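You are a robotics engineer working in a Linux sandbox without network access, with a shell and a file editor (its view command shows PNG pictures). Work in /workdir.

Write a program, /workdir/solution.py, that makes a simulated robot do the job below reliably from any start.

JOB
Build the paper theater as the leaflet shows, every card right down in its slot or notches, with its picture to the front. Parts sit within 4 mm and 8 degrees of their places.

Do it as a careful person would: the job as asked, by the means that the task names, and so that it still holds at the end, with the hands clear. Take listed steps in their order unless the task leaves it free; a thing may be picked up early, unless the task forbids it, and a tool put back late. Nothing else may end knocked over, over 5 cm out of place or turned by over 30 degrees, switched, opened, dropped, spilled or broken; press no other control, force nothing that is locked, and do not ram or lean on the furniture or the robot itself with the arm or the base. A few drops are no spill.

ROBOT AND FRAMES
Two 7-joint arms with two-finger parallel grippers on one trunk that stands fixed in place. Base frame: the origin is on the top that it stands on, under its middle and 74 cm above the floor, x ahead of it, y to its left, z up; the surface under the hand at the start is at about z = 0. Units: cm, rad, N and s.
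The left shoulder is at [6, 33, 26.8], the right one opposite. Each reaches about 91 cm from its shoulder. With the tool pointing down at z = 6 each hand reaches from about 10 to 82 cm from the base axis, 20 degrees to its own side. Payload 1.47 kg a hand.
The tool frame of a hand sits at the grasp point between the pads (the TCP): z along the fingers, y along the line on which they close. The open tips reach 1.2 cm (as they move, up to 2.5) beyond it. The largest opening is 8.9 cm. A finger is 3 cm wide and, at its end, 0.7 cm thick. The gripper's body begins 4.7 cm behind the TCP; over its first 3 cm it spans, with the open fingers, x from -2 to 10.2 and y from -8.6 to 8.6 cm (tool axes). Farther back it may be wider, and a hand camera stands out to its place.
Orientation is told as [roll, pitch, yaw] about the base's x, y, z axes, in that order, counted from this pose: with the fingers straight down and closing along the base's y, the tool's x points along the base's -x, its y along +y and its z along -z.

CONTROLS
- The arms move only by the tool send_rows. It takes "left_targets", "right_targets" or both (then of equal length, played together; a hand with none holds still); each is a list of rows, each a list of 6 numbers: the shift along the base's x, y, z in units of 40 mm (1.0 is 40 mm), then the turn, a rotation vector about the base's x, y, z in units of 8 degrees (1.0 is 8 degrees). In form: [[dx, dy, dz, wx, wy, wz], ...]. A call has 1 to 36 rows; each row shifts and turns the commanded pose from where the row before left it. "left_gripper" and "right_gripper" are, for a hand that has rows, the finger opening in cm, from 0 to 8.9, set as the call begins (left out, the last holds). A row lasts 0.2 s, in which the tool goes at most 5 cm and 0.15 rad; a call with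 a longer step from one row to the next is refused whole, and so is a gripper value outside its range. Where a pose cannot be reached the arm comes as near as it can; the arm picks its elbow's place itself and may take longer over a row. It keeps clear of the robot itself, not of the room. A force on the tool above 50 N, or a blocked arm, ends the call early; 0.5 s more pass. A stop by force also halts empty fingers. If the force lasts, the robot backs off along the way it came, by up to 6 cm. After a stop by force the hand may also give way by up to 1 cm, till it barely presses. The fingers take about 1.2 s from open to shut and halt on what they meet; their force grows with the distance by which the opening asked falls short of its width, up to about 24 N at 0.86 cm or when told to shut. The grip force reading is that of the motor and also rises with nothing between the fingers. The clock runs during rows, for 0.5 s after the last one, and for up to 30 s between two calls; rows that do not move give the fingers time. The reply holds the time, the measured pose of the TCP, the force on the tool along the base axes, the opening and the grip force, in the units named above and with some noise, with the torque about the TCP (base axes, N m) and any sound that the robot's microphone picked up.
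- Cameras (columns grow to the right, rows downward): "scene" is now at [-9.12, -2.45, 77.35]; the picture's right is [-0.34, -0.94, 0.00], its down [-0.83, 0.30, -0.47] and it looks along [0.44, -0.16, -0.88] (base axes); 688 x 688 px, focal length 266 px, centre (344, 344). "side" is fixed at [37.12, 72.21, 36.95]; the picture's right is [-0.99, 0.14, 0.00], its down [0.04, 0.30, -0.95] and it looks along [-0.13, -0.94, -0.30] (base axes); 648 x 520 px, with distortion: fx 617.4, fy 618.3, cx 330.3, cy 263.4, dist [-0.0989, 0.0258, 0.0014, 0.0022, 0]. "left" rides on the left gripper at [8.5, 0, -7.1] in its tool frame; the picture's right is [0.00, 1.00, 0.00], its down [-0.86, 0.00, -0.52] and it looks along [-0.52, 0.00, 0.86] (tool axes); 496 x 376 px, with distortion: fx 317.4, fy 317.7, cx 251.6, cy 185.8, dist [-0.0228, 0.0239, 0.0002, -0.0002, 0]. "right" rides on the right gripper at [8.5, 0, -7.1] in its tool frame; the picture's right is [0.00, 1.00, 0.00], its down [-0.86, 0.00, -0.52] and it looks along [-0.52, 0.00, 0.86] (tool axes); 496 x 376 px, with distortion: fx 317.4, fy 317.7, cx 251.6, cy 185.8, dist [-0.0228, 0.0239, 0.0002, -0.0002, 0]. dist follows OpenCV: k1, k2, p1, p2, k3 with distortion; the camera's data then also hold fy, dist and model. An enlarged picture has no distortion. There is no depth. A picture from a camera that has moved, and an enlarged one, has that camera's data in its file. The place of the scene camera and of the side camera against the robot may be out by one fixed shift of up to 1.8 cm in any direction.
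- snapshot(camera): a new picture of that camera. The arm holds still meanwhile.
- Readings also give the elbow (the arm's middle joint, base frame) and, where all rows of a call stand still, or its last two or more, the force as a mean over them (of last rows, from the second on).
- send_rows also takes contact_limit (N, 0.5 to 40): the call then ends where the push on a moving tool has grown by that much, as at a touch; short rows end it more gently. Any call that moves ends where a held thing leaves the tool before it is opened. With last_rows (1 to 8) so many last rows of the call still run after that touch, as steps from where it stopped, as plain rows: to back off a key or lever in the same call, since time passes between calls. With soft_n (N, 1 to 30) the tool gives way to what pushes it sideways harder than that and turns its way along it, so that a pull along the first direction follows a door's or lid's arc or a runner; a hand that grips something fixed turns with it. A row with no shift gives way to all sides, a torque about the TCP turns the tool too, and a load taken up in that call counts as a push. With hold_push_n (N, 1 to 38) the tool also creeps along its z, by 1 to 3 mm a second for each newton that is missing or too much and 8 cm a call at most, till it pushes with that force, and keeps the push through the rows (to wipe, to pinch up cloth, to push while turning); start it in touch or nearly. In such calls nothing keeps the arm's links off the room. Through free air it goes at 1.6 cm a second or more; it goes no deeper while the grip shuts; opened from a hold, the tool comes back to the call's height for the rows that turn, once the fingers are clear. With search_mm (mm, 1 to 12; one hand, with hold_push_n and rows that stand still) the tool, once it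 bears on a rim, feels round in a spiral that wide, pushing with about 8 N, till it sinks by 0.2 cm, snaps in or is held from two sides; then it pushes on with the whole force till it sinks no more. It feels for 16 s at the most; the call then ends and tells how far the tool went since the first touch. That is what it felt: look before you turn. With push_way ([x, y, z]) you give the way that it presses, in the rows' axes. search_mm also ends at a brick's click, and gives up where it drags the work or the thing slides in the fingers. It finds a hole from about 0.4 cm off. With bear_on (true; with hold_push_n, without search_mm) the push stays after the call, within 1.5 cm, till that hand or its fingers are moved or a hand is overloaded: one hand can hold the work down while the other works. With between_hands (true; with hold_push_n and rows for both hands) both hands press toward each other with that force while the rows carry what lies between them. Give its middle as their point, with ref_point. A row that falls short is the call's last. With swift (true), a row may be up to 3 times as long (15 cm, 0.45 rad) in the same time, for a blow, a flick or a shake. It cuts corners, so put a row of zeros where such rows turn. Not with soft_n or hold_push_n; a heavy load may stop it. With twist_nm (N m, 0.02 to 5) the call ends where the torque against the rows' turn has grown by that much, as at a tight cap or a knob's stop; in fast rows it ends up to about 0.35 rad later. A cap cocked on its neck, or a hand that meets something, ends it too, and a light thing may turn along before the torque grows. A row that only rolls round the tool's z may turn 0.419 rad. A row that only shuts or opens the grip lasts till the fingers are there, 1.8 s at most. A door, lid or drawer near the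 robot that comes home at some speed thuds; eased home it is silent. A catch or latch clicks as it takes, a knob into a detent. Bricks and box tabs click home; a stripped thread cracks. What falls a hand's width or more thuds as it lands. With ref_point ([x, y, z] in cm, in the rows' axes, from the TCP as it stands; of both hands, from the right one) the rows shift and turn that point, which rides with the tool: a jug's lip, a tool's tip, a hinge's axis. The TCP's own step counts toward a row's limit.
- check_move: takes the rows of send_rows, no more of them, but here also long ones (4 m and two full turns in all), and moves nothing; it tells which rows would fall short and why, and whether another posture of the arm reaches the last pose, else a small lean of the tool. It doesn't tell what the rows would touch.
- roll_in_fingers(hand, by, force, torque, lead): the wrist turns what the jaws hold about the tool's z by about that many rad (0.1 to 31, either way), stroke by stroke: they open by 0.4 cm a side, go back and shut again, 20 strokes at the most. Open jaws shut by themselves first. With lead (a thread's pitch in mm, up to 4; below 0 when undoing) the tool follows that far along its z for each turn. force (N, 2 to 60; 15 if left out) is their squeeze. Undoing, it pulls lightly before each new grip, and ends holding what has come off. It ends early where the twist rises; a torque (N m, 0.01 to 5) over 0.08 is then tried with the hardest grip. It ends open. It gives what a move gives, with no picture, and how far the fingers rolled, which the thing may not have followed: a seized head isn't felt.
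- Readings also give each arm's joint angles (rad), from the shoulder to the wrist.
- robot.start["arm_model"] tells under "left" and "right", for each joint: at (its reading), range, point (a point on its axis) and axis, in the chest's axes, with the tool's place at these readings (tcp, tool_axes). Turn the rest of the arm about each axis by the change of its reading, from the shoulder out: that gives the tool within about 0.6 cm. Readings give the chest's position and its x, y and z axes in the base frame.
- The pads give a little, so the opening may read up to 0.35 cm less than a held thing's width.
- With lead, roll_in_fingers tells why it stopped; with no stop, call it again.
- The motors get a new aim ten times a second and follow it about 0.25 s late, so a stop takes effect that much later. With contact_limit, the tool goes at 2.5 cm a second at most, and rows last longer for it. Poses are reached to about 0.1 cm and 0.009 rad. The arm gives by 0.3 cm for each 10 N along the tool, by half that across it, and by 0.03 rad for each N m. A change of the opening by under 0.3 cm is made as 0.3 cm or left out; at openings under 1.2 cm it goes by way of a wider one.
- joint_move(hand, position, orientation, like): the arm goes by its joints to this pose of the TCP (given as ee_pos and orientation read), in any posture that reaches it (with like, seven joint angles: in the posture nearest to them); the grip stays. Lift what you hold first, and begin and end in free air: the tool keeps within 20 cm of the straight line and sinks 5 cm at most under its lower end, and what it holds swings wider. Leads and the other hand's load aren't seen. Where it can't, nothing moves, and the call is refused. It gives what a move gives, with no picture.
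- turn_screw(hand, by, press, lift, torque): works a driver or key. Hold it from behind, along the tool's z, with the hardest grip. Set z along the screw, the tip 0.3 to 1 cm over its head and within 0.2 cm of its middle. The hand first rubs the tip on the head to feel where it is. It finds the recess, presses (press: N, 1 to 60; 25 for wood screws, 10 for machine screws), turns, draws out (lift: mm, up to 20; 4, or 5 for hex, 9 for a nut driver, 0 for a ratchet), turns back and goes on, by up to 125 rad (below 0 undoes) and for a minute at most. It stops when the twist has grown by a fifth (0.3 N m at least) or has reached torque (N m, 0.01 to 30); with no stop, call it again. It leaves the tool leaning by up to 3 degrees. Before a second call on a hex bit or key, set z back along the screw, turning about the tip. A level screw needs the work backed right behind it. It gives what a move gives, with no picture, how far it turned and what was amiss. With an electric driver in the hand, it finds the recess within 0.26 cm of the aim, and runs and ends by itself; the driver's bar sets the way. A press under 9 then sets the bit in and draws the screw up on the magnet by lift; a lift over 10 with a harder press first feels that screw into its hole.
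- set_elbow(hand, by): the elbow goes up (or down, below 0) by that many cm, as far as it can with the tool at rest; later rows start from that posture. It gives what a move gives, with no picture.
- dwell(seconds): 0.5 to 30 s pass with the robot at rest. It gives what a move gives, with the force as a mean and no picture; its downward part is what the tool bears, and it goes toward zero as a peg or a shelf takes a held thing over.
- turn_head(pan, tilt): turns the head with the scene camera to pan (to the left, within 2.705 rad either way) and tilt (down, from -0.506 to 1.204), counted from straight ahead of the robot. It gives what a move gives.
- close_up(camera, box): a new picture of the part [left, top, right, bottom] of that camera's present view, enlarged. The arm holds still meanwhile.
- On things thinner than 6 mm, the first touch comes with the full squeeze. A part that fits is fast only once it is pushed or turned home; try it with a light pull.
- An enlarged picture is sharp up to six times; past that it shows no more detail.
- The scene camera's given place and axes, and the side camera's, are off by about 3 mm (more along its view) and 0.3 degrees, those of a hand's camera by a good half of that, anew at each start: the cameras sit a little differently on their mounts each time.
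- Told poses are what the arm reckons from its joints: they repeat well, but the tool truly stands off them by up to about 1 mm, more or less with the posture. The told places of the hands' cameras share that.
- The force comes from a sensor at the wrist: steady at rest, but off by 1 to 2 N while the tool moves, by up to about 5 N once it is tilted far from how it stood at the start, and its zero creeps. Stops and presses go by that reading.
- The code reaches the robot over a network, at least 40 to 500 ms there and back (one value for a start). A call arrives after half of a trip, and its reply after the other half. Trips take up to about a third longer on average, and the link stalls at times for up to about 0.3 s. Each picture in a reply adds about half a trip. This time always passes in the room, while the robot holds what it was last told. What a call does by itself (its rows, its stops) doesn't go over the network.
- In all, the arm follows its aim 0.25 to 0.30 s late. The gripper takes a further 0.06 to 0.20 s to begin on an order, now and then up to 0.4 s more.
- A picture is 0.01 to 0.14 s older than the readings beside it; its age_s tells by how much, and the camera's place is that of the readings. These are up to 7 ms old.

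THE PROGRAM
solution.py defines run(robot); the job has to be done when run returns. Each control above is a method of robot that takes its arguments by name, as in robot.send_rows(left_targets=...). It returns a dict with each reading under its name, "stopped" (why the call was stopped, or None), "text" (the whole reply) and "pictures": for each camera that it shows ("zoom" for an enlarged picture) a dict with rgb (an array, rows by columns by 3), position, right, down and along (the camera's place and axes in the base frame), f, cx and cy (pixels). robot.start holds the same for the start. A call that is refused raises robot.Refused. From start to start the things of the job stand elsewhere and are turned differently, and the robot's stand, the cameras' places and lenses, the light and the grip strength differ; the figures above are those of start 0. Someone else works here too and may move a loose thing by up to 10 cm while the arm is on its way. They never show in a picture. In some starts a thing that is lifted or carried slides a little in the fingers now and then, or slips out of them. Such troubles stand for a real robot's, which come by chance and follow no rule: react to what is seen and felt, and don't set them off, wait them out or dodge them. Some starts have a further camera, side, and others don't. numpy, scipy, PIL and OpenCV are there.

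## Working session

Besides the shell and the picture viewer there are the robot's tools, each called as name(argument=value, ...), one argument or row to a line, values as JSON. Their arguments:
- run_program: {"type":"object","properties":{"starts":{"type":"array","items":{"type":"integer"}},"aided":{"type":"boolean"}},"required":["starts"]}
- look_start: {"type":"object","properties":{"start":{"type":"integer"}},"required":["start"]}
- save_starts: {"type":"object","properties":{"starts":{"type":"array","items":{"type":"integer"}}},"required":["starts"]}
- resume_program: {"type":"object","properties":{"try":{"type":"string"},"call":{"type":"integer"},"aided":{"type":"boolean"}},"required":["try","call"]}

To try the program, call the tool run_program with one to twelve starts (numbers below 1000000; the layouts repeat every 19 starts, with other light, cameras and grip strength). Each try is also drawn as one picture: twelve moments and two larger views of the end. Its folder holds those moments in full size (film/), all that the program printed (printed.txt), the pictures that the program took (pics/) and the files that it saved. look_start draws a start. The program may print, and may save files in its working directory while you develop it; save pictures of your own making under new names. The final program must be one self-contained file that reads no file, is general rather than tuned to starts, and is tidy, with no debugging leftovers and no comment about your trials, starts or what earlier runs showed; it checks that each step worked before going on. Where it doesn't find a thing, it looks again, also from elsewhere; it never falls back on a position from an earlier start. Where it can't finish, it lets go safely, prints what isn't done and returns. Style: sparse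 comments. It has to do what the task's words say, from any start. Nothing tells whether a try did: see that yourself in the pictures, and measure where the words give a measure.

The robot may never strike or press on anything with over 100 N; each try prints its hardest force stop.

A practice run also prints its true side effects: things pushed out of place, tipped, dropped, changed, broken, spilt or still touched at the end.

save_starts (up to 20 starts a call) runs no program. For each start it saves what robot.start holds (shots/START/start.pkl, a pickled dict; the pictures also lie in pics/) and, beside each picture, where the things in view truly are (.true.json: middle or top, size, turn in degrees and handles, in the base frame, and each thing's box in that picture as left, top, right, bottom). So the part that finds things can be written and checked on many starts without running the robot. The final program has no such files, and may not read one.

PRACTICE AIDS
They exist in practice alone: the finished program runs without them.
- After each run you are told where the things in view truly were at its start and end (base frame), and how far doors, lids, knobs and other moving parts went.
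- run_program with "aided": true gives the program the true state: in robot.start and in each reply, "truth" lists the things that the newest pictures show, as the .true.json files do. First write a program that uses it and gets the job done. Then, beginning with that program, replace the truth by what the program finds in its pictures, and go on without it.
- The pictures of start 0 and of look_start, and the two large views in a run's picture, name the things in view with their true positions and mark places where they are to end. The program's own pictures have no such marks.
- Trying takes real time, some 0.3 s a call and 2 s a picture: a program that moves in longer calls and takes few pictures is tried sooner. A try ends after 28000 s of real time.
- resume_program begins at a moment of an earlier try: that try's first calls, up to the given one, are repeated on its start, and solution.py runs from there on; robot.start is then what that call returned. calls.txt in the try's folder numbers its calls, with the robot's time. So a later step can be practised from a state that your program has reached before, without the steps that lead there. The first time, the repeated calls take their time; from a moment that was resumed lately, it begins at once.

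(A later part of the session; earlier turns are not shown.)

```bash
cd /workdir; sed -n 245,400p src/e_job.py
```

```text
    def sighting(self, view, middle, viewer=None):
        spheres = [MAST_SPHERES]
        for hand, arm in self.planner.arms.items():
            spheres.append(arm.spheres(self.rig.joints(hand)[None])[0, (arm.links < 6) | (hand != viewer)])
        return Sighting(view, self.boards, self.standing(), np.vstack(spheres) + (0, 0, 0, 1.2), middle)

    def survey(self):
        """Takes the view of the whole table, by which other things are later told from a fallen card."""
        self.find(*self.holders)
        self.overview = self.sighting(self.head_view(corners((-10, 55, -55, 50, 0, 0)), HANDS[0]), np.array([25, 0, 0]))
        return True

    def nearer_hand(self, place):
        return min(HANDS, key=lambda hand: norm(self.planner.arms[hand].points[0] - place))

    def hand_sightings(self, hand, aim, bearings, slant=15):
        """Sightings of a place along bearings that count from the slots of the nearest board."""
        yaw = yaw_of(min(self.boards, key=lambda board: norm(board.pose[:3, 3] - aim)).pose)
        self.rig.fingers(hand, WIDE_OPEN)
        for bearing in bearings:
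            station = self.planner.view_station(hand, aim, yaw + deg(bearing), deg(slant))
            if station.posture is not None:
                with contextlib.suppress(OutOfReach):
                    self.go(hand, station)
                    self.rig.pause(hand)
                    yield self.sighting(self.own_view(hand), aim, hand)

    def astray(self):
        """Looks at the theater from the front and from above; gives the cards that are not right down, and how."""
        self.check_boards()
        middle = apply(self.base.pose, (0, 0, 5))
        hand, marks = self.nearer_hand(middle), {card: [] for card in self.cards if card.home}
        for bearings, slant in INSPECTION:
            for sighting in self.hand_sightings(hand, middle, bearings, slant):
                fit = fit_board(sighting.view, self.base, self.base.pose, self.cards_on(self.base), 0)
                if fit.quality > 0.65:
                    self.base.pose = levelled(fit.pose)
                    for card in marks:
                        others = [other for other in self.standing() if other is not card]
                        marks[card].append(rim_marks(sighting.view, card, others))
        found = []
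        for card in filter(marks.get, marks):
            shown, in_sight = sum(marks[card])
            shares = shown / (in_sight + 5)
            if in_sight[0] > 12 and shares[0] < max(shares.max() - 0.06, 0 if card.name in PALE_FACED else 0.17):
                found.append((card, card.stances()[shares.argmax() if shares.max() > 0.17 else 0]))
        return found

    def hunt(self, card, middle, doubted):
        """Looks round a place from ever more sides; gives how sure it is, the card's pose and the sightings."""
        hunt, aim = Hunt(card, middle, self.boards, self.overview), middle
        hand = self.nearer_hand(middle)
        self.park(*HANDS)
        hunt.add(self.sighting(self.head_view(middle + corners((-22, 22, -22, 22, 0, 0)), hand), middle))
        for bearings, wanted in HUNT_ROUNDS:
            for sighting in self.hand_sightings(hand, aim * (1, 1, 0) + (0, 0, 2), bearings):
                hunt.add(sighting)
            pose, rank, lead = hunt.verdict(self.standing(), doubted)
            sureness, centre = rank + min(lead, 0.4), apply(pose, card.centre)
            if sureness > wanted and norm((centre - aim)[:2]) < 10 and len(hunt.sightings) > 1:
                break
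            aim = centre if sureness > 0.7 else middle
        return sureness, pose, hunt.sightings

    def locate(self, card, tried):
        """Hunts for a card where it was last held, then before that, then all over the table."""
        places = self.trail + [np.array([x, y, 0.0]) for x, y in ((14, 0), (30, 25), (30, -28), (40, 0))]
        self.check_boards()
        results = []
        for middle, wanted in zip(places, np.linspace(1.1, 0.55, len(places))):
            results.append(self.hunt(card, middle, tried.poses))
            sureness, pose, sightings = max(results, key=lambda result: result[0])
            if sureness > min(wanted, 0.6 if card.jolts or tried.vain_hunts > 5 else 1.1):
                return pose, sightings
            tried.vain_hunts += 1
        raise GivenUp(f"the {card.name} has dropped and was not found")


# ---------------------------------------------------------------- the job

SEATED = 0.3
ATTEMPTS = 40
MOST_JOLTS = 3
INSPECTED_AFTER = ("fence", "right rail", "cloud hanger")
SLOT_TRIES = [(0, 0), (0, 0.11), (0, -0.11), (0.22, 0.05), (-0.22, -0.05), (0, 0.22), (0, -0.22),
              (-0.22, 0.1), (0.22, -0.1)]
NOTCH_TRIES = [(0, 0), (0.25, 0), (-0.25, 0), (0, 0.25), (0, -0.25)]


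class Record:
    """What has been tried with the card at hand."""

    def __init__(self, card):
        self.plans, self.tools, self.poses = [], [], []
        self.misses = self.dead_ends = self.vain_hunts = self.presses = 0
        self.origin = card.rests[0]


class Builder(Surveyor):
    """Takes each card to its place."""

    def __init__(self, robot):
        super().__init__(robot)
        self.plan = self.tried = None

    def shut_on(self, card, hand, hold, opening):
        """Shuts the fingers; tells whether they hold a card, which may still be askew between them."""
        self.rig.fingers(hand, 0)
        if not 0.12 < self.rig.opening(hand) < max(0.7, opening - 0.8):
            self.rig.fingers(hand, opening)
            return False
        self.hand, self.card, self.hold, self.tried.misses = hand, card, hold, 0
        return True

    def lift(self, way_out):
        self.rig.rise(self.hand, way_out[2], 0.4, way_out[:2])
        self.check_grip()
        self.card.berth = None
        self.clear_upward(self.hand)
        self.check_grip()

    def pick(self, card):
        self.plan = plan = self.planner.plan(card, self.tried.plans)
        hand, berth = plan.hand, card.berth
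        self.rig.fingers(hand, pick_opening(card))
        self.go(hand, plan.pick)
        self.look(hand, berth.board)
        self.tried.origin, self.trail = berth, []
        self.note_place(card, berth.pose)
        fingers_in = card.height - apply(inverse(plan.hold), corners(hand_boxes(0)[0]))[:, 2].min()
        try:
            self.descend(hand, berth.pose @ shift(z=fingers_in + 1) @ inverse(plan.hold))
            self.look(hand, berth.board)
            self.descend(hand, berth.pose @ inverse(plan.hold), fingers_in + 0.6)
            if not self.shut_on(card, hand, plan.hold, pick_opening(card)):
                raise Trouble("the fingers did not close on the card")
        except (Moved, OutOfReach):
            raise
        except Trouble:
            self.tried.plans.append(plan)
            card.berth = None
            raise
        self.lift((0, 0, berth.depth + 0.7))

    def show(self):
        """Holds the card up to the head camera, if need be both ways round, to see how it sits in the fingers."""
        hand, card = self.hand, self.card
        ends = [self.rig.joints(hand)] + ([self.plan.landing.station.posture] if self.plan.landing.berth else [])
        margin = 7 if self.tried.misses % 2 else 3.5
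        around = corners((-card.half_width - margin, card.half_width + margin, 0, 0, -margin, card.height + margin))
        stations = self.planner.show_stations(hand, self.load(hand))
        for station in sorted(stations, key=lambda station: norm(station.posture - ends).sum()):
            self.go(hand, station)
            self.rig.pause(hand)
            self.check_grip()
```

```bash
cd /workdir; cat src/a_kit.py
```

```text
"""Builds the paper theater card by card, in the leaflet's order.

Lengths are in cm, angles in rad, poses are 4 x 4 matrices in the robot's base frame.
A card's or board's own frame has x to the right (seen from the front), y to the back
and z up, with the origin under its middle.
"""
import contextlib
import copy
import functools
import itertools
import math
from collections import namedtuple

import cv2
import numpy as np
from scipy.ndimage import gaussian_filter, gaussian_filter1d, maximum_filter1d, uniform_filter
from scipy.sparse import csr_matrix
from scipy.sparse.csgraph import dijkstra
from scipy.spatial import KDTree
from scipy.spatial.transform import Rotation

HANDS = ("left", "right")
deg = math.radians


class Trouble(Exception):
    """A step did not work out."""


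class GivenUp(Exception):
    """The job cannot be finished."""


class OutOfReach(Trouble):
    """An arm cannot get to a pose."""


class NotFound(Trouble):
    """A board does not show from any side."""


class Moved(Trouble):
    """A board is not where it was last seen."""

    def __init__(self, board):
        super().__init__(f"the {board.name} is not where it was")
        self.board = board


# ---------------------------------------------------------------- geometry

def shift(x=0.0, y=0.0, z=0.0):
    pose = np.eye(4)
    pose[:3, 3] = x, y, z
    return pose


def turn(x=0.0, y=0.0, z=0.0):
    pose = np.eye(4)
    pose[:3, :3] = cv2.Rodrigues(np.array([x, y, z], float))[0]
    return pose


def nudge(move):
    return shift(*move[:3]) @ turn(*move[3:])


def planar(x, y, yaw):
    return shift(x, y) @ turn(z=yaw)


def yaw_of(pose):
    return math.atan2(pose[1, 0], pose[0, 0])


def levelled(pose):
    return planar(*pose[:2, 3], yaw_of(pose))


def wrap(angle):
    return (angle + np.pi) % (2 * np.pi) - np.pi


def are_close(pose, other, distance, angle):
    off = inverse(pose) @ other
    return norm(off[:3, 3]) < distance and norm(rotvec(off)) < angle


def apply(pose, points):
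    return np.asarray(points, float) @ pose[:3, :3].T + pose[:3, 3]


def inverse(pose):
    return np.linalg.inv(pose)


def rotvec(matrix):
    return Rotation.from_matrix(matrix[..., :3, :3]).as_rotvec()


def norm(vectors):
    return np.linalg.norm(vectors, axis=-1)


def upright(outline, y=0.0):
    outline = np.asarray(outline, float)
    return np.insert(outline, 1, y, axis=-1)


def corners(box):
    return np.array([[x, y, z] for x in box[0:2] for y in box[2:4] for z in box[4:6]])


def spread_over(points, count):
    return points[np.linspace(0, len(points) - 1, count).astype(int)]


def grown(mask, size):
    return cv2.dilate(mask.astype(np.uint8), np.ones((size, size))) > 0


# ---------------------------------------------------------------- the kit

HALF_THICK = 0.15
TAB = 1.5


def mirrored(half):
    return half + [(-u, z) for u, z in half[::-1] if u]


def tab(half_width):
    return [(half_width - 0.2, 0), (half_width, 0.2), (half_width, TAB)]


def notch(u, edge, depth, funnel):
    """A funnelled notch, counter-clockwise; depth is below 0 in a top edge."""
    way = np.sign(depth)
    side = [(0.18 + funnel, edge), (0.18, edge + way * funnel), (0.18, edge + depth)]
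    return [(u - way * du, z) for du, z in side] + [(u + way * du, z) for du, z in side[::-1]]


def arc(u, z, a, b, start, end, count):
    return [(u + a * math.cos(t), z + b * math.sin(t))
            for t in np.radians(np.linspace(start, end, count))]


def tall_outline(half_tab):
    return mirrored(tab(half_tab) + [(9.5, TAB), (9.5, 14)] + notch(8, 14, -1.2, 0.3))


def hill_outline():
    crest = [(u, 6.7 + 0.8 * math.sin(math.pi * (u + 1.4) / 7.6)) for u in np.linspace(8.8, -8.8, 17)]
    foot = tab(7) + [(8.8, TAB)]
    return foot + crest + [(-u, z) for u, z in foot[::-1]]


def fence_outline():
    half = tab(6) + [(8, TAB), (8, 2.1)]
    for u in np.arange(7.5, 0, -1.25):
        half += [(u + 0.31, 2.1), (u + 0.31, 3.3), (u, 3.7), (u - 0.31, 3.3), (u - 0.31, 2.1)]
    return mirrored(half + [(0.31, 2.1), (0.31, 3.3), (0, 3.7)])


def hanger_outline(bar, ornaments):
    below = []
    for u, shape in ornaments:
        below += [(u - 0.25, bar)] + [(u + du, z) for du, z in shape] + [(u + 0.25, bar)]
    return (notch(-8, bar, 0.5, 0.3) + below + notch(8, bar, 0.5, 0.3)
            + [(9.5, bar), (9.5, bar + 1.8), (-9.5, bar + 1.8), (-9.5, bar)])


ARCH_WINDOW = arc(0, 9.2, 7.4, 3.05, 180, 0, 15) + [(7.4, 2.35), (-7.4, 2.35)]
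STAR = [(-0.25, 1.7), (-0.35, 1.5), (-1.14, 1.37), (-0.63, 0.77), (-0.7, 0), (0, 0.3),
        (0.7, 0), (0.63, 0.77), (1.14, 1.37), (0.35, 1.5), (0.25, 1.7)]
MOON = arc(0, 1.4, 1.4, 1.4, 100, 440, 18)
CLOUD = (arc(0, 1.2, 1.1, 1.1, 103, 160, 4) + arc(-1.1, 0.8, 0.8, 0.8, 90, 270, 7)
         + arc(1.2, 0.7, 0.7, 0.7, -90, 90, 7) + arc(0, 1.2, 1.1, 1.1, 12, 77, 4))
PINE = mirrored(tab(1.2) + [(1.4, TAB), (1.4, 1.9), (0.5, 1.9), (0.5, 2.5), (2.7, 2.5), (1.4, 4.3),
                            (2.2, 4.3), (1.03, 6.1), (1.6, 6.1), (0, 9.3)])
COTTAGE = mirrored(tab(2) + [(2.5, TAB), (2.5, 4.5), (3.1, 4.5), (1.9, 6.9)])
COTTAGE[7:7] = [(1.5, 6.9), (1.5, 7.7), (0.85, 7.7), (0.85, 6.9)]
HEDGEHOG = (tab(1.7) + [(2.7, TAB), (3.25, 1.8), (2.95, 2.27), (3.38, 2.72), (2.95, 3.1), (3.25, 3.55),
                        (2.7, 3.77), (2.8, 4.3), (2.2, 4.4), (2.2, 4.95), (1.3, 5.2), (0.3, 5.4),
                        (-0.7, 5.1), (-1.7, 4.3), (-3.6, 3.25), (-3.6, 2.95), (-2.4, 2.1), (-2.4, TAB)]
            + [(-u, z) for u, z in tab(1.7)[::-1]])
TOADSTOOL = mirrored(tab(0.9) + [(1.1, TAB), (0.65, 4.1)] + arc(0, 4.1, 2.1, 2.2, 0, 82, 7))
RAIL = mirrored(notch(6, 0, 1.0, 0.4) + [(7.5, 0), (7.5, 3.4)] + notch(2.4, 3.4, -0.9, 0.28))

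Grip = namedtuple("Grip", "u z lean cost")


class Board:
    """The theater's base or a card holder: a slotted block; a slot is (u, v, half length)."""

    def __init__(self, name, half_depth, top, slots):
        self.name = name
        self.half_size = (10.5, half_depth)
        self.top = top
        self.slots = slots
        self.pose = None
        self.just_found = self.vouched_for = False


class Berth:
    """Where a card stands on a board, and how deep it goes in there."""

    def __init__(self, board, local, depth):
        self.board, self.local, self.depth = board, local, depth
        self.is_slot = local[2, 3] < board.top

    @property
    def pose(self):
        return self.board.pose @ self.local


class Card:
    """A part of the kit: its shape, its berths in the holders and in the theater, and where it is now."""

    def __init__(self, name, hue, outline, rests, seats, grips, releases=(np.eye(4),), window=None):
        self.name, self.hue, self.rests, self.seats = name, hue, rests, seats
        self.grips, self.releases = grips, releases
        self.berth, self.home, self.facing_known = rests[0], False, True
        self.stance, self.jolts = np.eye(4), 0
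        self.is_like_wood = 15 < hue < 50
        self.loops = [np.array(loop, float) for loop in (outline, window) if loop]
        u, z = self.loops[0].T
        self.height, self.half_width = z.max(), np.abs(u).max()
        self.crown, self.half_foot = u[z > self.height - 0.005].mean(), np.abs(u[z < 0.05]).max()
        self.mask = mask = np.zeros((150, 200), np.uint8)
        cv2.fillPoly(mask, [np.round(loop * 10 + (100, 0)).astype(np.int32) for loop in self.loops], 1)
        self.inside, self.fine = (upright(np.argwhere(mask[::step, ::step].T) * step / 10 - (10, 0)) for step in (6, 2))
        self.centre = self.fine.mean(0)
        self.points = np.vstack([self.inside, upright(outline_samples(self.loops, 0.6)[0]), upright(self.loops[0])])
        self.tree = KDTree(self.fine)
        self.strips = []
        for row in range(0, 150, 5):
            ends = np.flatnonzero(np.diff(np.r_[0, mask[row:row + 5].any(0), 0])) / 10 - 10.05
            self.strips += [(a, b, row / 10, min(row / 10 + 0.5, self.height)) for a, b in ends.reshape(-1, 2)]

    def mismatch(self, pose, other):
        """How far the card at one pose sticks out of itself at another."""
        return self.tree.query(apply(inverse(other) @ pose, self.points))[0].max()

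    def stances(self):
        """How the card may stand in its berth: right down, raised, or cocked on either shoulder."""
        shoulder = self.half_foot + 0.7
        angles = np.minimum(np.array([0.7, 1.2]) / (2 * shoulder - 0.5), (0.16, 0.28))
        return ([shift(z=z) for z in (0, 0.7, 1.4)]
                + [shift(side * shoulder, 0, TAB) @ turn(y=side * angle) @ shift(-side * shoulder, 0, -TAB)
                   for side in (-1, 1) for angle in angles])

    def high_spot(self):
        """Where along the card a press brings it down from its stance."""
        if not self.stance[2, 0]:
            return self.crown
        return max(self.loops[0], key=lambda point: point @ (math.copysign(0.7, self.stance[2, 0]), 1))[0]


def outline_samples(loops, step, margin=0.0):
    """Evenly spread points on counter-clockwise loops, and the outward normals there."""
    points, normals = [], []
    for loop in loops:
        loop = np.asarray(loop, float)
        for a, b in zip(loop, np.roll(loop, -1, 0)):
            length = norm(b - a)
            if length > 2 * margin + 0.05:
                along = (b - a) / length
                count = max(1, round((length - 2 * margin) / step))
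                for s in margin + (np.arange(count) + 0.5) * (length - 2 * margin) / count:
                    points.append(a + s * along)
                    normals.append((along[1], -along[0]))
    return np.array(points), np.array(normals)


def top_grips(z, places=(0,), lowest=0.0, cost=0.0):
    """Finger tips at height z of the card, upright or leaning in the card's plane."""
    return [Grip(u - 0.8 * math.sin(lean), max(z, lowest + 1.55 * abs(math.sin(lean))), lean,
                 cost + 0.25 * abs(u - places[0]) + 2.7 * abs(lean))
            for u in places for lean in np.radians([0, 15, -15, 28, -28, 40, -40])]


def end_grips(height_left, height_right):
    """Leaning grips at a card's ends, which keep the knuckles beside a taller neighbour."""
    return [Grip(side * u, z, side * deg(lean), cost)
            for u, lean, cost in ((8.3, 36, 0), (7.8, 45, 0.5), (8.5, 30, 0.35))
            for side, z in ((-1, height_left), (1, height_right))]


def part_way(depth, tilt):
    """Where the night sky leaves the knuckles no room, a card is let go part way in, tilted forward."""
    return shift(z=TAB) @ turn(x=deg(tilt)) @ shift(z=-depth)


def make_kit():
    """The base, the two holders, and the cards in the leaflet's order."""
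    base = Board("theater base", 7.6, 2.2, [(0, 6, 8.17), (0, 3.6, 7.17), (-4.6, 1.2, 1.37), (3.4, 1.2, 2.17),
                                            (-1.2, -1.2, 1.87), (5.6, -1.2, 1.07), (0, -3.6, 6.17), (0, -6, 7.67)])
    rows = [(0, v, 9.97) for v in (-7.2, -3.6, 0, 3.6, 7.2)]
    one, two = (Board(f"holder of the {tallest}", 8.8, 1.8, rows) for tallest in ("night sky", "stage arch"))

    def packed(holder, u, v):
        return [Berth(holder, shift(u, v, 0.5) @ turn(z=yaw), 1.3) for yaw in (0, np.pi)]

    def slot(u, v):
        return [Berth(base, shift(u, v, 0.7), TAB)]

    def across(u):
        return [Berth(base, shift(u, 0, 12.5) @ turn(z=deg(yaw)), 2.2) for yaw in (90, -90)]

    def hung(v, z):
        return [Berth(base, shift(0, v, z), 1.4)]

    rail_grips = top_grips(1.7, (0, 4.4, -4.4), 1.6)
    return base, (one, two), [
        Card("night sky", 228, tall_outline(8), packed(one, 0, 7.2), slot(0, 6),
             top_grips(8.8) + top_grips(11.3, cost=4)),
        Card("hill", 165, hill_outline(), packed(two, 0, 3.6) + packed(one, 0, 7.2), slot(0, 3.6),
             end_grips(4.1, 3.7) + top_grips(6.7, (2.4,), cost=1), (np.eye(4), part_way(0.45, 7))),
        Card("pine tree", 125, PINE, packed(one, 5.2, 0), slot(-4.6, 1.2), top_grips(7.5), [part_way(0.8, 2)]),
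        Card("cottage", 25, COTTAGE, packed(two, 4, -3.6), slot(3.4, 1.2), top_grips(5.4), [part_way(0.55, 5)]),
        Card("hedgehog", 22, HEDGEHOG, packed(one, -4.2, 0), slot(-1.2, -1.2), top_grips(3.2, (0.5,))),
        Card("toadstool", 10, TOADSTOOL, packed(two, -5, -3.6), slot(5.6, -1.2), top_grips(4.1)),
        Card("fence", 95, fence_outline(), packed(one, 0, -7.2), slot(0, -3.6), top_grips(1.85, (0, 3.75, -3.75), 1.8)),
        Card("stage arch", 345, tall_outline(7.5), packed(two, 0, 7.2), slot(0, -6),
             top_grips(10.3) + top_grips(11.6, cost=4), window=ARCH_WINDOW),
        Card("left rail", 32, RAIL, packed(two, 0, -7.2), across(-8), rail_grips),
        Card("right rail", 32, RAIL, packed(one, 0, -3.6), across(8), rail_grips),
        Card("moon hanger", 48, hanger_outline(5.2, ((-2.6, STAR), (3, MOON))), packed(one, 0, 3.6),
             hung(2.4, 9.3), top_grips(3.4)),
        Card("cloud hanger", 262, hanger_outline(3.9, ((-4.8, CLOUD), (4.8, CLOUD))), packed(two, 0, 0),
             hung(-2.4, 10.6), top_grips(2.1, lowest=1.8)),
    ]
```

```bash
cd /workdir; cat src/b_arm.py
```

```text
# ---------------------------------------------------------------- the arms

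TOOL_DOWN = np.diag([-1.0, 1, -1, 1])
TIP = 2.45
ON_TIPTOE = TOOL_DOWN @ shift(z=-TIP)

# Spheres (link, x, y, z, radius) round the right arm stretched upward, from its shoulder.
LINK_SPHERES = np.array([
    (0, 0, 0, -23, 5.5), (0, 0, 0, -17, 4.8), (0, 0, 0, -11, 4.8), (1, 0, 0, -5, 4.8), (1, 0, 0, 0, 5.3),
    (2, 0, 7, 0, 4.8), (2, 0, 7, 5.5, 4.6), (2, 0, 6.5, 11, 4.6), (2, 0, 0, 12, 4.8), (2, 0, 0, 17, 4.6),
    (3, 0, 0, 22, 4.8), (3, 2, 2, 26, 5), (3, 5.2, 2, 29.3, 5.2),
    (4, 5.2, -6.5, 29.3, 4.8), (4, -2.5, -6, 36.5, 4.8), (4, -2.5, 0, 37, 4.8), (4, -2.5, 0, 42.5, 4.6),
    (4, -2.5, 0, 48, 4.4), (5, -2.5, -1, 53, 4.2), (5, -2.5, -4, 58.5, 3.8), (5, -2.5, -3.5, 63.5, 4.2),
    (6, -2.5, 2, 63.5, 4.2), (6, -6.5, 1, 63.5, 4.2), (6, -10.1, 0, 62, 4.2), (6, -10.1, 0, 68, 4.2)])
HAND_SPHERES = np.array([
    (0, 0, -16, 4.3), (0, 2, -12, 3.6), (0, -2, -12, 3.6), (0, 2.6, -7, 3.1), (0, -2.6, -7, 3.1),
    (0, 4.5, -4.2, 1.6), (0, -4.5, -4.2, 1.6), (0, 0, -2.5, 2.7), (0, 0, 0.8, 2),
    (9.3, 0, -8.2, 2.2), (6, 0, -10.8, 1.5), (-4.4, 0, -10, 2.5)])
MAST_SPHERES = np.array([(0, 0, 3.5, 5.5), (0, 0, 10.5, 3.5), (4, 0, 10.5, 2.4), (6, 1.2, 10.5, 1.5),
                         (6, -1.2, 10.5, 1.5), (-12, 0, 78, 9)]
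                        + [(3.2 - 0.29 * z, 0, z, 2.8) for z in range(15, 72, 4)])


def other_hand(hand):
    return HANDS[1 - HANDS.index(hand)]


def hand_boxes(opening):
    """Boxes (x, x, y, y, z, z) round the gripper, in the tool frame."""
    gap = opening / 2
    sided = [(1.55, 0, 0.72, -1.6, TIP), (0.8, 0.7, 1.4, -1.9, 1.55), (1.4, 0.3, 1.7, -2.2, -1.6),
             (0.9, 1.2, 2.3, -2.8, -2.1), (1.4, 0.3, 2.0, -4.7, -2.2), (0.9, 1.8, 3.0, -4.2, -2.8),
             (0.65, 2.8, 5.25, -6, -3.45)]
    boxes = [(-x, x, *sorted((side * (gap + inner), side * (gap + outer))), back, front)
             for x, inner, outer, back, front in sided for side in (-1, 1)]
    return np.array(boxes + [(-2.2, 2.2, -5.1, 5.1, -5.7, -4.7), (-2.7, 2.7, -5.1, 5.1, -10, -5.7),
                             (-3.7, 3.7, -4.9, 4.9, -19, -10),
                             (-5.8, -3, -2, 2, -11.9, -8.2), (7.6, 11, -1.3, 1.3, -9.9, -6.5),
                             (3, 9, -0.6, 0.6, -12.8, -9)])


def knuckles(opening):
    return np.array([(0, side * (opening / 2 + 5.25), -4.7) for side in (-1, 1)])


def box_distance(boxes, points):
    """The least distance from any of the points to any of the boxes; below 0 inside."""
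    out = np.maximum(boxes[:, 0::2] - points[:, None], points[:, None] - boxes[:, 1::2])
    return (norm(np.maximum(out, 0)) + np.minimum(out.max(-1), 0)).min(initial=99.0)


def sphere_gap(a, b):
    """For each posture, the least gap between two sets of spheres (x, y, z, radius)."""
    p, q = a[..., :3], b[..., :3]
    distance = np.sqrt(np.abs((p * p).sum(-1)[..., None] + (q * q).sum(-1)[..., None, :] - 2 * p @ q.swapaxes(-1, -2)))
    return (distance - a[..., :, None, 3] - b[..., None, :, 3]).min((-1, -2))


class Kinematics:
    """One arm's joints, for many postures at a time."""

    def __init__(self, name, start):
        model = start["arm_model"][name]
        chest = shift(*start["chest position"])
        chest[:3, :3] = np.array(start["chest axes"]).T
        self.side = 1 if name == "left" else -1
        self.low, self.high = np.array(model["range"]).T
        points, axes, undo = [], [], chest
        for point, axis, angle in zip(np.array(model["point"]), np.array(model["axis"]), model["at"]):
            axis = axis / norm(axis)
            points.append(apply(undo, point))
            axes.append(undo[:3, :3] @ axis)
            undo = undo @ shift(*point) @ turn(*(-angle * axis)) @ shift(*-point)
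        self.points, self.axes = np.array(points), np.array(axes)
        self.skews = np.cross(np.eye(3), self.axes[:, None])
        tool = shift(*model["tcp"]) @ turn(*rotvec(np.array(model["tool_axes"]).T))
        self.tool = undo @ tool
        self.links = np.r_[LINK_SPHERES[:, 0].astype(int), [7] * len(HAND_SPHERES)]
        self.centres = np.vstack([self.points[0] + LINK_SPHERES[:, 1:4] * (1, -self.side, 1),
                                  apply(self.tool, HAND_SPHERES[:, :3])])
        self.radii = np.r_[LINK_SPHERES[:, 4], HAND_SPHERES[:, 3]]

    def frames(self, q):
        sin, cos = np.sin(q)[..., None, None], np.cos(q)[..., None, None]
        steps = np.tile(np.eye(4), (len(q), 7, 1, 1))
        steps[..., :3, :3] += sin * self.skews + (1 - cos) * (self.skews @ self.skews)
        steps[..., :3, 3] = self.points - (steps[..., :3, :3] @ self.points[..., None])[..., 0]
        frames = [np.tile(np.eye(4), (len(q), 1, 1))]
        for joint in range(7):
            frames.append(frames[-1] @ steps[:, joint])
        return np.stack(frames, 1)

    def tool_poses(self, q):
        return self.frames(q)[:, 7] @ self.tool

    def spheres(self, q):
        frames = self.frames(q)[:, self.links]
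        centres = (frames[..., :3, :3] @ self.centres[..., None])[..., 0] + frames[..., :3, 3]
        return np.concatenate([centres, np.broadcast_to(self.radii[:, None], (*centres.shape[:2], 1))], -1)

    def solve(self, q, pose, rounds, free=False):
        """Least-motion postures for a tool pose, which of them reach it, and how nimble they are."""
        for _ in range(rounds + 1):
            frames = self.frames(q)
            tool = frames[:, 7] @ self.tool
            error = np.hstack([(pose[:3, 3] - tool[:, :3, 3]) / 30,
                               rotvec(pose[:3, :3] @ tool[:, :3, :3].transpose(0, 2, 1))])
            axes = (frames[:, :7, :3, :3] @ self.axes[..., None])[..., 0]
            points = (frames[:, :7, :3, :3] @ self.points[..., None])[..., 0] + frames[:, :7, :3, 3]
            jacobian = np.concatenate([np.cross(axes, tool[:, None, :3, 3] - points) / 30, axes], -1)
            square = jacobian.transpose(0, 2, 1) @ jacobian
            step = (jacobian @ np.linalg.solve(square + 1e-3 * np.eye(6), error[..., None]))[..., 0]
            q = q + step * np.minimum(1, 0.6 / (np.abs(step).max(1, keepdims=True) + 1e-9))
            if free:
                q[:, 0::2] = wrap(q[:, 0::2])
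            q = np.clip(q, self.low + 0.02, self.high - 0.02)
        return q, norm(error) < 0.003, np.sqrt(np.abs(np.linalg.eigvalsh(square)[:, 0]))

    def seeds(self, pose):
        reach = pose[:3, 3] - 25 * pose[:3, 2] - self.points[0]
        bearing = -self.side * math.atan2(reach[1], reach[0])
        usual = [(wrap(bearing + swing), lean, -swing, 2.2, twist, 1.2)
                 for swing in np.linspace(-1.6, 1.6, 9) for lean, twist in ((-0.6, -0.3 * swing), (0.3, 0))]
        return np.array([(*seed, roll) for seed in usual for roll in (-1.5, 1.5)])

    def joint_room(self, q):
        return np.minimum(q - self.low, self.high - q).min(-1)


def short_of(value, wanted):
    return np.maximum(wanted - value, 0)


Station = namedtuple("Station", "cost low posture")
Landing = namedtuple("Landing", "cost berth release station")
Plan = namedtuple("Plan", "cost hand hold pick landing")
CRUISE = 19.5
WALL = 62
TOO_COSTLY = 40
DETOUR = 9
DEEPEST_TOUCH = -0.25
PARKED = np.array([-1.25, -0.55, 0, 1.95, 0, 1.74, 0])
RELEASE_OPENING = 0.8
WIDE_OPEN = 8.8


def by_cost(option):
    return option.cost


def pick_opening(card):
    """Wide enough for a card that leans in its holder."""
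    return 0.95 + 0.07 * card.height


def holding(grip, flip):
    """The card's pose in the frame of a tool that has this grip."""
    return inverse(shift(grip.u, 0, grip.z) @ turn(y=grip.lean) @ turn(z=flip) @ ON_TIPTOE)


class Planner:
    """Chooses hands, grips and postures that keep clear of the robot and of what stands about."""

    def __init__(self, start, base, cards):
        self.arms = {hand: Kinematics(hand, start) for hand in HANDS}
        self.base, self.cards = base, cards
        self.random = np.random.default_rng(0)
        self.fixed = {other_hand(hand): np.vstack([MAST_SPHERES, arm.spheres(PARKED[None])[0] + (0, 0, 0, 2.2)])
                      for hand, arm in self.arms.items()}

    def leaflet_gap(self, spheres):
        """The leaflet leans back from somewhere behind the base."""
        base = self.base
        foot = 43.0
        if base.pose is not None:
            foot = max(foot, base.pose[0, 3] + np.abs(base.pose[0, :2]) @ base.half_size + 1)
        x, z, radius = spheres[..., 0], spheres[..., 2], spheres[..., 3]
        return (np.maximum(0.81 * (foot - x) + 0.59 * z, z - 27) - radius).min(-1)

    def gaps(self, hand, q, carried=None, terrain=None):
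        """The gaps of the arm and its load to the robot itself, to the room and to the table."""
        arm = self.arms[hand]
        spheres, links = arm.spheres(q), arm.links
        if carried is not None:
            tools = arm.tool_poses(q)
            load = carried @ tools[:, :3, :3].transpose(0, 2, 1) + tools[:, None, :3, 3]
            spheres = np.concatenate([spheres, np.pad(load, ((0, 0), (0, 0), (0, 1)))], 1)
            links = np.r_[links, [7] * len(carried)]
        body = np.minimum.reduce([sphere_gap(spheres[:, links >= 5], spheres[:, links <= 2]) - 1.3,
                                  sphere_gap(spheres[:, links == 7], spheres[:, (links == 3) | (links == 4)]),
                                  sphere_gap(spheres[:, links >= 2], self.fixed[hand])])
        bottoms, wrist = spheres[..., 2] - spheres[..., 3], (links >= 3) & (links <= 6)
        if terrain:
            room = (bottoms - terrain.around(spheres))[:, wrist].min(1)
        else:
            room = np.minimum(self.leaflet_gap(spheres), bottoms[:, wrist].min(1) - 15)
        return body, np.minimum(room, (WALL - spheres[..., 0] - spheres[..., 3]).min(1)), bottoms[:, links == 7].min(1)

    def lacks(self, hand, paths, carried):
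        """How much the three gaps fall short along paths of postures."""
        q = np.linspace(paths[:, :-1], paths[:, 1:], 12, axis=2)
        gaps = np.transpose(self.gaps(hand, q.reshape(-1, 7), carried))
        return short_of(gaps, (2, 1, 18)).reshape(len(paths), -1, 3)

    def detour(self, hand, straight, carried, allowed):
        """Bends a path by random changes of its inner postures, till it is clear."""
        arm, paths = self.arms[hand], straight[None]
        for spread in [0.5, 0.25, 0.1] + [1.2, 1.2, 0.6, 0.3, 0.15, 0.1] * 8:
            tries = paths[self.random.integers(len(paths), size=60)] if spread < 1 else np.tile(straight, (120, 1, 1))
            changes = self.random.normal(size=(len(tries), 2, 7)) + 1.5 * self.random.normal(size=(len(tries), 1, 7))
            changes *= self.random.random((len(tries), 1, 7)) < 0.5
            tries[:, 1:3] += spread * changes * (0.3, 0.5, 0.5, 0.5, 0.6, 0.6, 1.2)
            paths = np.vstack([paths, np.clip(tries, arm.low + 0.03, arm.high - 0.03)])
            lack = self.lacks(hand, paths, carried)
            costs = 4 * lack.sum(2).mean(1) + 2 * lack.max(1).sum(1) + norm(np.diff(paths, axis=1)).sum(1)
            order = np.argsort(costs + 3 * (lack > allowed).any((1, 2)))
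            paths = paths[order[:8]]
            if spread == 0.1 and (lack[order[0]] <= allowed).all():
                break
        return paths[0]

    def route(self, hand, start, goal, carried):
        """Postures through which the arm swings to a goal, clear of the robot and above all that stands about."""
        path = np.linspace(start, goal, 4)
        lack = self.lacks(hand, path[None], carried)[0]
        allowed = np.maximum(lack[0], lack[-1]) + 0.5
        is_clear = (lack < np.minimum(allowed, (2, 9, 9))).all()
        path = path[[0, -1]] if is_clear else self.detour(hand, path, carried, allowed)
        for a, b in zip(path, path[1:]):
            first, middle, last = self.arms[hand].tool_poses(np.linspace(a, b, 3))[:, :3, 3]
            yield from np.linspace(a, b, 2 + int(math.sqrt(norm(middle - (first + last) / 2) / 16)))[1:]

    def station(self, hand, low, rise=0.0, terrain=None, onward=(), carried=None):
        """The best posture from which the tool goes straight down to a pose, and on through others."""
        arm = self.arms[hand]
        lowest, reached, _ = arm.solve(arm.seeds(low), low, 18, free=True)
        cost = np.zeros(reached.sum())
        for poses in (onward, [shift(z=height) @ low for height in np.linspace(0, rise, 1 + math.ceil(rise / 5))]):
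            q = lowest[reached]
            for pose in poses:
                if not (cost < 99).any():
                    return Station(99, low, None)
                q, there, nimble = arm.solve(q, pose, 3)
                body, room, _ = self.gaps(hand, q, carried, terrain)
                cost = np.maximum(cost, 99 * (~there | (body < 0) | (np.abs(q[:, 4]) > 2))
                                  + 0.6 * short_of(body, 4) ** 2 + 0.6 * short_of(room, 2) ** 2
                                  + 150 * short_of(arm.joint_room(q), 0.25) ** 2 + 200 * short_of(nimble, 0.2) ** 2
                                  + 0.15 * (q[:, 2] ** 2 + q[:, 4] ** 2))
        return Station(cost.min(), low, q[cost.argmin()])

    def best_station(self, hand, poses):
        station = min((self.station(hand, pose) for pose in poses), key=by_cost)
        if station.cost > TOO_COSTLY:
            raise OutOfReach(f"the {hand} hand does not reach a place to look from")
        return station

    def show_stations(self, hand, load):
        """Stations in front of the boards at which either face of a held card is turned to the head camera."""
        side, extra_length = self.arms[hand].side, short_of(11.5, load[:, 2].max())
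        place = shift(15, 9 * side, 29) @ turn(z=deg(20) * side) @ turn(y=deg(30)) @ shift(z=extra_length)
        stations = [self.station(hand, place @ turn(z=yaw) @ TOOL_DOWN) for yaw in (np.pi / 2, -np.pi / 2)]
        return [station for station in stations if station.cost < TOO_COSTLY]

    def view_station(self, hand, target, bearing, slant):
        """A station from which a hand's camera looks at a point, slanting down along about this bearing."""
        best = Station(8, None, None)
        for cost, swerve, share in ((0, 0, 1), (1, 25, 1), (1, -25, 1), (1.5, 0, 0), (3, 40, 0.67), (3, -40, 0.67)):
            pointing = shift(*target) @ turn(z=bearing + deg(swerve)) @ turn(y=-share * slant) @ TOOL_DOWN
            pose = pointing @ shift(4.5, 0, -22.5)
            if cost < best.cost and pose[0, 3] > 6:
                pose = shift(z=short_of(pose[2, 3], CRUISE + 2)) @ pose
                station = self.station(hand, pose, carried=knuckles(WIDE_OPEN))
                best = min(best, station._replace(cost=station.cost + cost), key=by_cost)
        return best

    def card_gap(self, tool, opening, skip):
        """The gap of the gripper to the standing cards on its way down to a pose."""
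        points = np.vstack([apply(card.berth.pose, card.points)
                            for card in self.cards if card.berth and card is not skip])
        points = points[norm(points[:, :2] - tool[:2, 3]) < 20]
        boxes = hand_boxes(opening)
        return min(box_distance(boxes, apply(inverse(shift(z=up) @ tool), points))
                   for up in (0, 1, 2.5, 5, 8)) - HALF_THICK

    def card_station(self, card, hand, hold, pose, opening, wanted_gap, limit=TOO_COSTLY):
        """The station above the tool's pose for a card's pose; hold is the card's pose in the tool frame."""
        tool = pose @ inverse(hold)
        crowding = 20 * short_of(self.card_gap(tool, opening, card), wanted_gap) ** 2
        if crowding > limit:
            return Station(99, tool, None)
        station = self.station(hand, tool, max(CRUISE - pose[2, 3], 9))
        return station._replace(cost=station.cost + crowding)

    def landing(self, card, hand, hold, seats, rests, limit=TOO_COSTLY):
        """The best berth for a card held so: a seat, or else a rest in a holder, where it can be taken anew."""
        best = Landing(limit, None, None, None)
        choices = ([(0, seat, release) for seat in seats for release in card.releases]
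                   + [(DETOUR, rest, np.eye(4)) for rest in rests])
        for cost, berth, release in choices:
            pose = berth.pose @ release
            lowest = min(apply(pose @ inverse(hold), corners(box))[:, 2].min() for box in hand_boxes(RELEASE_OPENING))
            gap = self.card_gap(pose @ inverse(hold), RELEASE_OPENING, card)
            if cost < best.cost and lowest > berth.board.top + 0.05 and gap > DEEPEST_TOUCH:
                station = self.card_station(card, hand, hold, pose, RELEASE_OPENING, 0.3, best.cost - cost)
                best = min(best, Landing(cost + station.cost + release[2, 3], berth, release, station), key=by_cost)
        return best

    def press_tools(self, card):
        """Poses in a card's frame at which shut fingertips rest on its high spot, clear of the other cards."""
        spot = card.high_spot()
        u, z = card.fine[:, 0] - spot, card.fine[:, 2] + card.height - card.fine[:, 2].max()
        for lean in np.radians([0, 12, -12, 24, -24, 35, -35]):
            for yaw, half_width in ((0, 1.55), (90, 0.72), (180, 1.55), (270, 0.72)):
                height = (z + u * math.tan(lean))[np.abs(u) < half_width * math.cos(lean)].max()
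                tool = shift(spot, 0, height) @ turn(y=lean) @ turn(z=deg(yaw)) @ ON_TIPTOE
                if self.card_gap(card.berth.pose @ tool, 0, card) > 0:
                    yield 3 * abs(lean), tool

    def press_plan(self, card, joints):
        """The hand, the tool's pose in the card's frame and the station for pressing a card down."""
        best = TOO_COSTLY, None
        for cost, tool in self.press_tools(card):
            for hand in HANDS if cost < best[0] else ():
                station = self.card_station(card, hand, inverse(tool), card.berth.pose @ card.stance, 0, 0.5)
                if cost + station.cost < best[0]:
                    option = cost + station.cost + 0.3 * norm(station.posture - joints[hand]), hand, tool, station
                    best = min(best, option, key=lambda option: option[0])
        if best[1] is None:
            raise Trouble("no hand reaches the card's top")
        return best[1:]

    def plan(self, card, failed):
        """The best way to take a card from its holder; ways like those that have failed count as worse."""
        places = [card.berth.pose[:3, 3], self.base.pose[:3, 3]]
        rests = [rest for rest in card.rests[::2] if rest.board is not card.berth.board]
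        options = []
        for hand in HANDS:
            far = sum(short_of(55, norm(place - self.arms[hand].points[0])) for place in places)
            for grip in card.grips:
                for flip in (0, np.pi):
                    hold = holding(grip, flip)
                    doubt = sum(2 + 6 * np.allclose(plan.hold, hold) for plan in failed if plan.hand == hand)
                    camera_above = hold[0, 2] > -0.1
                    if camera_above:
                        options.append((0.03 * far + grip.cost + doubt, hand, hold))
        best = Plan(TOO_COSTLY, *[None] * 4)
        for cost, hand, hold in sorted(options, key=lambda option: option[0]):
            if cost + 0.3 >= best.cost:
                break
            pick = self.card_station(card, hand, hold, card.berth.pose, pick_opening(card), 0.5, best.cost - cost)
            cost += pick.cost
            if cost < best.cost:
                landing = self.landing(card, hand, hold, card.seats, rests, best.cost - cost)
                if landing.berth:
                    best = Plan(cost + landing.cost, hand, hold, pick, landing)
        if best.hand is None:
            raise Trouble("no hand reaches both the card and its place")
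        return best
```

```bash
cd /workdir; diff -r bak/src_v13 src | head -400
```

```text
diff -r bak/src_v13/a_kit.py src/a_kit.py
223a224
>         self.stance, self.jolts = np.eye(4), 0
242a244,257
> 
>     def stances(self):
>         """How the card may stand in its berth: right down, raised, or cocked on either shoulder."""
>         shoulder = self.half_foot + 0.7
>         angles = np.minimum(np.array([0.7, 1.2]) / (2 * shoulder - 0.5), (0.16, 0.28))
>         return ([shift(z=z) for z in (0, 0.7, 1.4)]
>                 + [shift(side * shoulder, 0, TAB) @ turn(y=side * angle) @ shift(-side * shoulder, 0, -TAB)
>                    for side in (-1, 1) for angle in angles])
> 
>     def high_spot(self):
>         """Where along the card a press brings it down from its stance."""
>         if not self.stance[2, 0]:
>             return self.crown
>         return max(self.loops[0], key=lambda point: point @ (math.copysign(0.7, self.stance[2, 0]), 1))[0]
diff -r bak/src_v13/b_arm.py src/b_arm.py
266c266
<     def view_station(self, hand, target, bearing):
---
>     def view_station(self, hand, target, bearing, slant):
269,270c269,270
<         for cost, swerve, slant in ((0, 0, 15), (1, 25, 15), (1, -25, 15), (1.5, 0, 0), (3, 40, 10), (3, -40, 10)):
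<             pointing = shift(*target) @ turn(z=bearing + deg(swerve)) @ turn(y=-deg(slant)) @ TOOL_DOWN
---
>         for cost, swerve, share in ((0, 0, 1), (1, 25, 1), (1, -25, 1), (1.5, 0, 0), (3, 40, 0.67), (3, -40, 0.67)):
>             pointing = shift(*target) @ turn(z=bearing + deg(swerve)) @ turn(y=-share * slant) @ TOOL_DOWN
309a310,320
>     def press_tools(self, card):
>         """Poses in a card's frame at which shut fingertips rest on its high spot, clear of the other cards."""
>         spot = card.high_spot()
>         u, z = card.fine[:, 0] - spot, card.fine[:, 2] + card.height - card.fine[:, 2].max()
>         for lean in np.radians([0, 12, -12, 24, -24, 35, -35]):
>             for yaw, half_width in ((0, 1.55), (90, 0.72), (180, 1.55), (270, 0.72)):
>                 height = (z + u * math.tan(lean))[np.abs(u) < half_width * math.cos(lean)].max()
>                 tool = shift(spot, 0, height) @ turn(y=lean) @ turn(z=deg(yaw)) @ ON_TIPTOE
>                 if self.card_gap(card.berth.pose @ tool, 0, card) > 0:
>                     yield 3 * abs(lean), tool
> 
311,319c322,330
<         """The hand, the card's pose in its frame and the station for pressing on a card's highest point."""
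<         options = []
<         for hand in HANDS:
<             for yaw in np.radians([0, 90, 180, 270]):
<                 hold = inverse(shift(card.crown, 0, card.height) @ turn(z=yaw) @ ON_TIPTOE)
<                 station = self.card_station(card, hand, hold, card.berth.pose, 0, 0.5)
<                 if station.cost < TOO_COSTLY:
<                     options.append((station.cost + 0.3 * norm(station.posture - joints[hand]), hand, hold, station))
<         if not options:
---
>         """The hand, the tool's pose in the card's frame and the station for pressing a card down."""
>         best = TOO_COSTLY, None
>         for cost, tool in self.press_tools(card):
>             for hand in HANDS if cost < best[0] else ():
>                 station = self.card_station(card, hand, inverse(tool), card.berth.pose @ card.stance, 0, 0.5)
>                 if cost + station.cost < best[0]:
>                     option = cost + station.cost + 0.3 * norm(station.posture - joints[hand]), hand, tool, station
>                     best = min(best, option, key=lambda option: option[0])
>         if best[1] is None:
321c332
<         return min(options, key=lambda option: option[0])[1:]
---
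>         return best[1:]
diff -r bak/src_v13/c_vision2.py src/c_vision2.py
8a9
> PLAY = (-0.2, 0, 0.2)
51c52
<     """For those points of a standing card's pale top rim that are in sight, whether it shows there."""
---
>     """For each stance of a card: how much of its pale top rim shows, and how much of it is in sight."""
54,64c55,65
<     points = rim.points[(facing(rim, view.eye(pose)) > 0.4) & (rim.points[:, 2] > max(0.6 * card.height, 3.3))]
<     if not len(points):
<         return []
<     sight = apply(pose, points) - eye
<     lines = (sight / norm(sight)[:, None])[None]
<     reach = np.min([reach for _, reach in known_hits(eye, lines, [], others, MAST_SPHERES)], 0)
<     lean = round(0.5 * card.height) if card.berth.is_slot else 4
<     colours, clear = view.sample(apply(pose, points[:, None] + np.arange(-9 - lean, 10 + lean)[:, None] * (0, 0.05, 0)))
<     pale = np.log(colours @ PALE + 15)[clear.all(1) & (reach[0] > norm(sight))]
<     marks = pale[:, 9:-9] - np.minimum(pale[:, :-18], pale[:, 18:]) > 0.15
<     return list(max(marks.T, key=np.sum))
---
>     rim = chosen(rim, rim.points[:, 2] > max(0.45 * card.height, 3))
>     points = np.array([apply(pose @ shift(play) @ stance, rim.points) for stance in card.stances() for play in PLAY])
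>     distance = norm(points - eye)
>     hits = known_hits(eye, (points - eye) / distance[..., None], [], others, MAST_SPHERES)
>     in_sight = (np.min([reach for _, reach in hits], 0) > distance) & (facing(rim, view.eye(pose)) > 0.25)
>     span = 9 + (round(0.5 * card.height) if card.berth.is_slot else 4)
>     colours, clear = view.sample(points.reshape(-1, 1, 3) + np.arange(-span, span + 1)[:, None] * 0.05 * pose[:3, 1])
>     in_sight = (in_sight.ravel() & clear.all(1)).reshape(-1, len(PLAY), len(rim.points), 1)
>     pale = gaussian_filter1d(np.log(colours @ PALE + 15), 1.5).reshape(*in_sight.shape[:3], -1)
>     ridge = np.tanh(short_of(np.maximum(pale[..., :-12], pale[..., 12:]), pale[..., 6:-6]) / 0.3)
>     return np.array([(ridge * in_sight).sum(2).max((1, 2)), in_sight.sum(2).max((1, 2))])
diff -r bak/src_v13/e_job.py src/e_job.py
83a84
> INSPECTION = (((50, 90, 130), 15), ((90, 270), -12))
260c261
<     def hand_sightings(self, hand, aim, bearings):
---
>     def hand_sightings(self, hand, aim, bearings, slant=15):
265c266
<             station = self.planner.view_station(hand, aim, yaw + deg(bearing))
---
>             station = self.planner.view_station(hand, aim, yaw + deg(bearing), deg(slant))
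273c274
<         """Looks at the theater from the front; gives the cards that no longer show at their seats."""
---
>         """Looks at the theater from the front and from above; gives the cards that are not right down, and how."""
276,284c277,292
<         marks = {card: [] for card in self.cards if card.home and card.name not in PALE_FACED}
<         for sighting in self.hand_sightings(self.nearer_hand(middle), middle, (50, 90, 130)):
<             fit = fit_board(sighting.view, self.base, self.base.pose, self.cards_on(self.base), 0)
<             if fit.quality > 0.65:
<                 self.base.pose = levelled(fit.pose)
<                 for card in marks:
<                     others = [other for other in self.standing() if other is not card]
<                     marks[card] += rim_marks(sighting.view, card, others)
<         return [card for card, shows in marks.items() if len(shows) > 12 and np.mean(shows) < 0.78]
---
>         hand, marks = self.nearer_hand(middle), {card: [] for card in self.cards if card.home}
>         for bearings, slant in INSPECTION:
>             for sighting in self.hand_sightings(hand, middle, bearings, slant):
>                 fit = fit_board(sighting.view, self.base, self.base.pose, self.cards_on(self.base), 0)
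>                 if fit.quality > 0.65:
>                     self.base.pose = levelled(fit.pose)
>                     for card in marks:
>                         others = [other for other in self.standing() if other is not card]
>                         marks[card].append(rim_marks(sighting.view, card, others))
>         found = []
>         for card in filter(marks.get, marks):
>             shown, in_sight = sum(marks[card])
>             shares = shown / (in_sight + 5)
>             if in_sight[0] > 12 and shares[0] < max(shares.max() - 0.06, 0 if card.name in PALE_FACED else 0.17):
>                 found.append((card, card.stances()[shares.argmax() if shares.max() > 0.17 else 0]))
>         return found
302c310
<     def locate(self, card, doubted):
---
>     def locate(self, card, tried):
308c316
<             results.append(self.hunt(card, middle, doubted))
---
>             results.append(self.hunt(card, middle, tried.poses))
310c318
<             if sureness > wanted:
---
>             if sureness > min(wanted, 0.6 if card.jolts or tried.vain_hunts > 5 else 1.1):
311a320
>             tried.vain_hunts += 1
319c328,329
< INSPECTED_AFTER = ("fence", "cloud hanger")
---
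> MOST_JOLTS = 3
> INSPECTED_AFTER = ("fence", "right rail", "cloud hanger")
328c338
<     def __init__(self, card, presses=0):
---
>     def __init__(self, card):
330c340
<         self.misses, self.dead_ends, self.presses = 0, 0, presses
---
>         self.misses = self.dead_ends = self.vain_hunts = self.presses = 0
467c477
<         hand, hold, station = self.planner.press_plan(card, {hand: self.rig.joints(hand) for hand in HANDS})
---
>         hand, tool, station = self.planner.press_plan(card, {hand: self.rig.joints(hand) for hand in HANDS})
470c480
<         self.look(hand, self.base)
---
>         self.look(hand, card.berth.board)
472,473c482,487
<         touching = card.berth.pose @ inverse(hold)
<         self.rig.line(hand, [shift(z=card.berth.depth + 0.6) @ touching], 0.5, 5, rest=1)
---
>         touching = card.berth.pose @ tool
>         cocked, card.stance = (card.berth.pose @ card.stance @ tool - touching)[:3, 3], np.eye(4)
>         self.rig.line(hand, [shift(*cocked[:2], card.berth.depth + 0.6) @ touching], 0.5, 5, rest=1)
>         if norm(cocked[:2]) > 0.1:
>             # Friction would lock a cocked card, unless the fingertips go along with its top.
>             self.rig.line(hand, [shift(*cocked) @ shift(z=0.1) @ touching, touching], 0.12, 6)
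633,647c647,673
<     def put_right(self):
<         """Presses home what has been jolted out of its seat; if that does not help, it counts as fallen."""
<         for presses in (0, 2):
<             astray = self.astray()
<             if not astray:
<                 return
<             for card in astray:
<                 self.tried, self.trail = Record(card, presses), []
<                 self.note_place(card, card.berth.pose)
<                 card.home, card.berth = False, None if presses else card.berth
<                 try:
<                     self.persist(self.advance, card)
<                 except GivenUp:
<                     if self.card is not None:
<                         raise
---
>     def take_down(self, card):
>         """Takes a card back from the theater to its holder."""
>         seats, card.seats, card.home = card.seats, card.rests, False
>         try:
>             self.bring_home(card)
>         finally:
>             card.seats, card.home = seats, False
> 
>     def bring_home(self, card):
>         self.tried = Record(card)
>         self.persist(self.advance, card)
> 
>     def put_right(self, card):
>         """Presses home a card that has been jolted in its seat; if that does not help, it counts as fallen."""
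>         is_stuck = card.jolts > 2
>         for other in self.cards[:self.cards.index(card):-1]:
>             if other.home and not other.berth.is_slot and (is_stuck or not list(self.planner.press_tools(card))):
>                 self.take_down(other)
>         self.trail = []
>         self.note_place(card, card.berth.pose)
>         seat, card.berth = card.berth, None if is_stuck else card.berth
>         try:
>             self.bring_home(card)
>         except GivenUp:
>             if self.card is not None:
>                 raise
>             card.berth, card.jolts = seat, MOST_JOLTS + 1
651,654c677,681
<         for card in self.cards:
<             self.tried = Record(card)
<             self.persist(self.advance, card)
<             if self.tried.poses or card.name in INSPECTED_AFTER:
---
>         while left := [card for card in self.cards if not card.home and card.jolts <= MOST_JOLTS]:
>             card = left[0]
>             is_jolted = card.berth in card.seats
>             (self.put_right if is_jolted else self.bring_home)(card)
>             if is_jolted or self.tried.poses or card.name in INSPECTED_AFTER:
656c683,684
<                     self.put_right()
---
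>                     for other, stance in self.astray():
>                         other.home, other.stance, other.jolts = False, stance, other.jolts + 1
```

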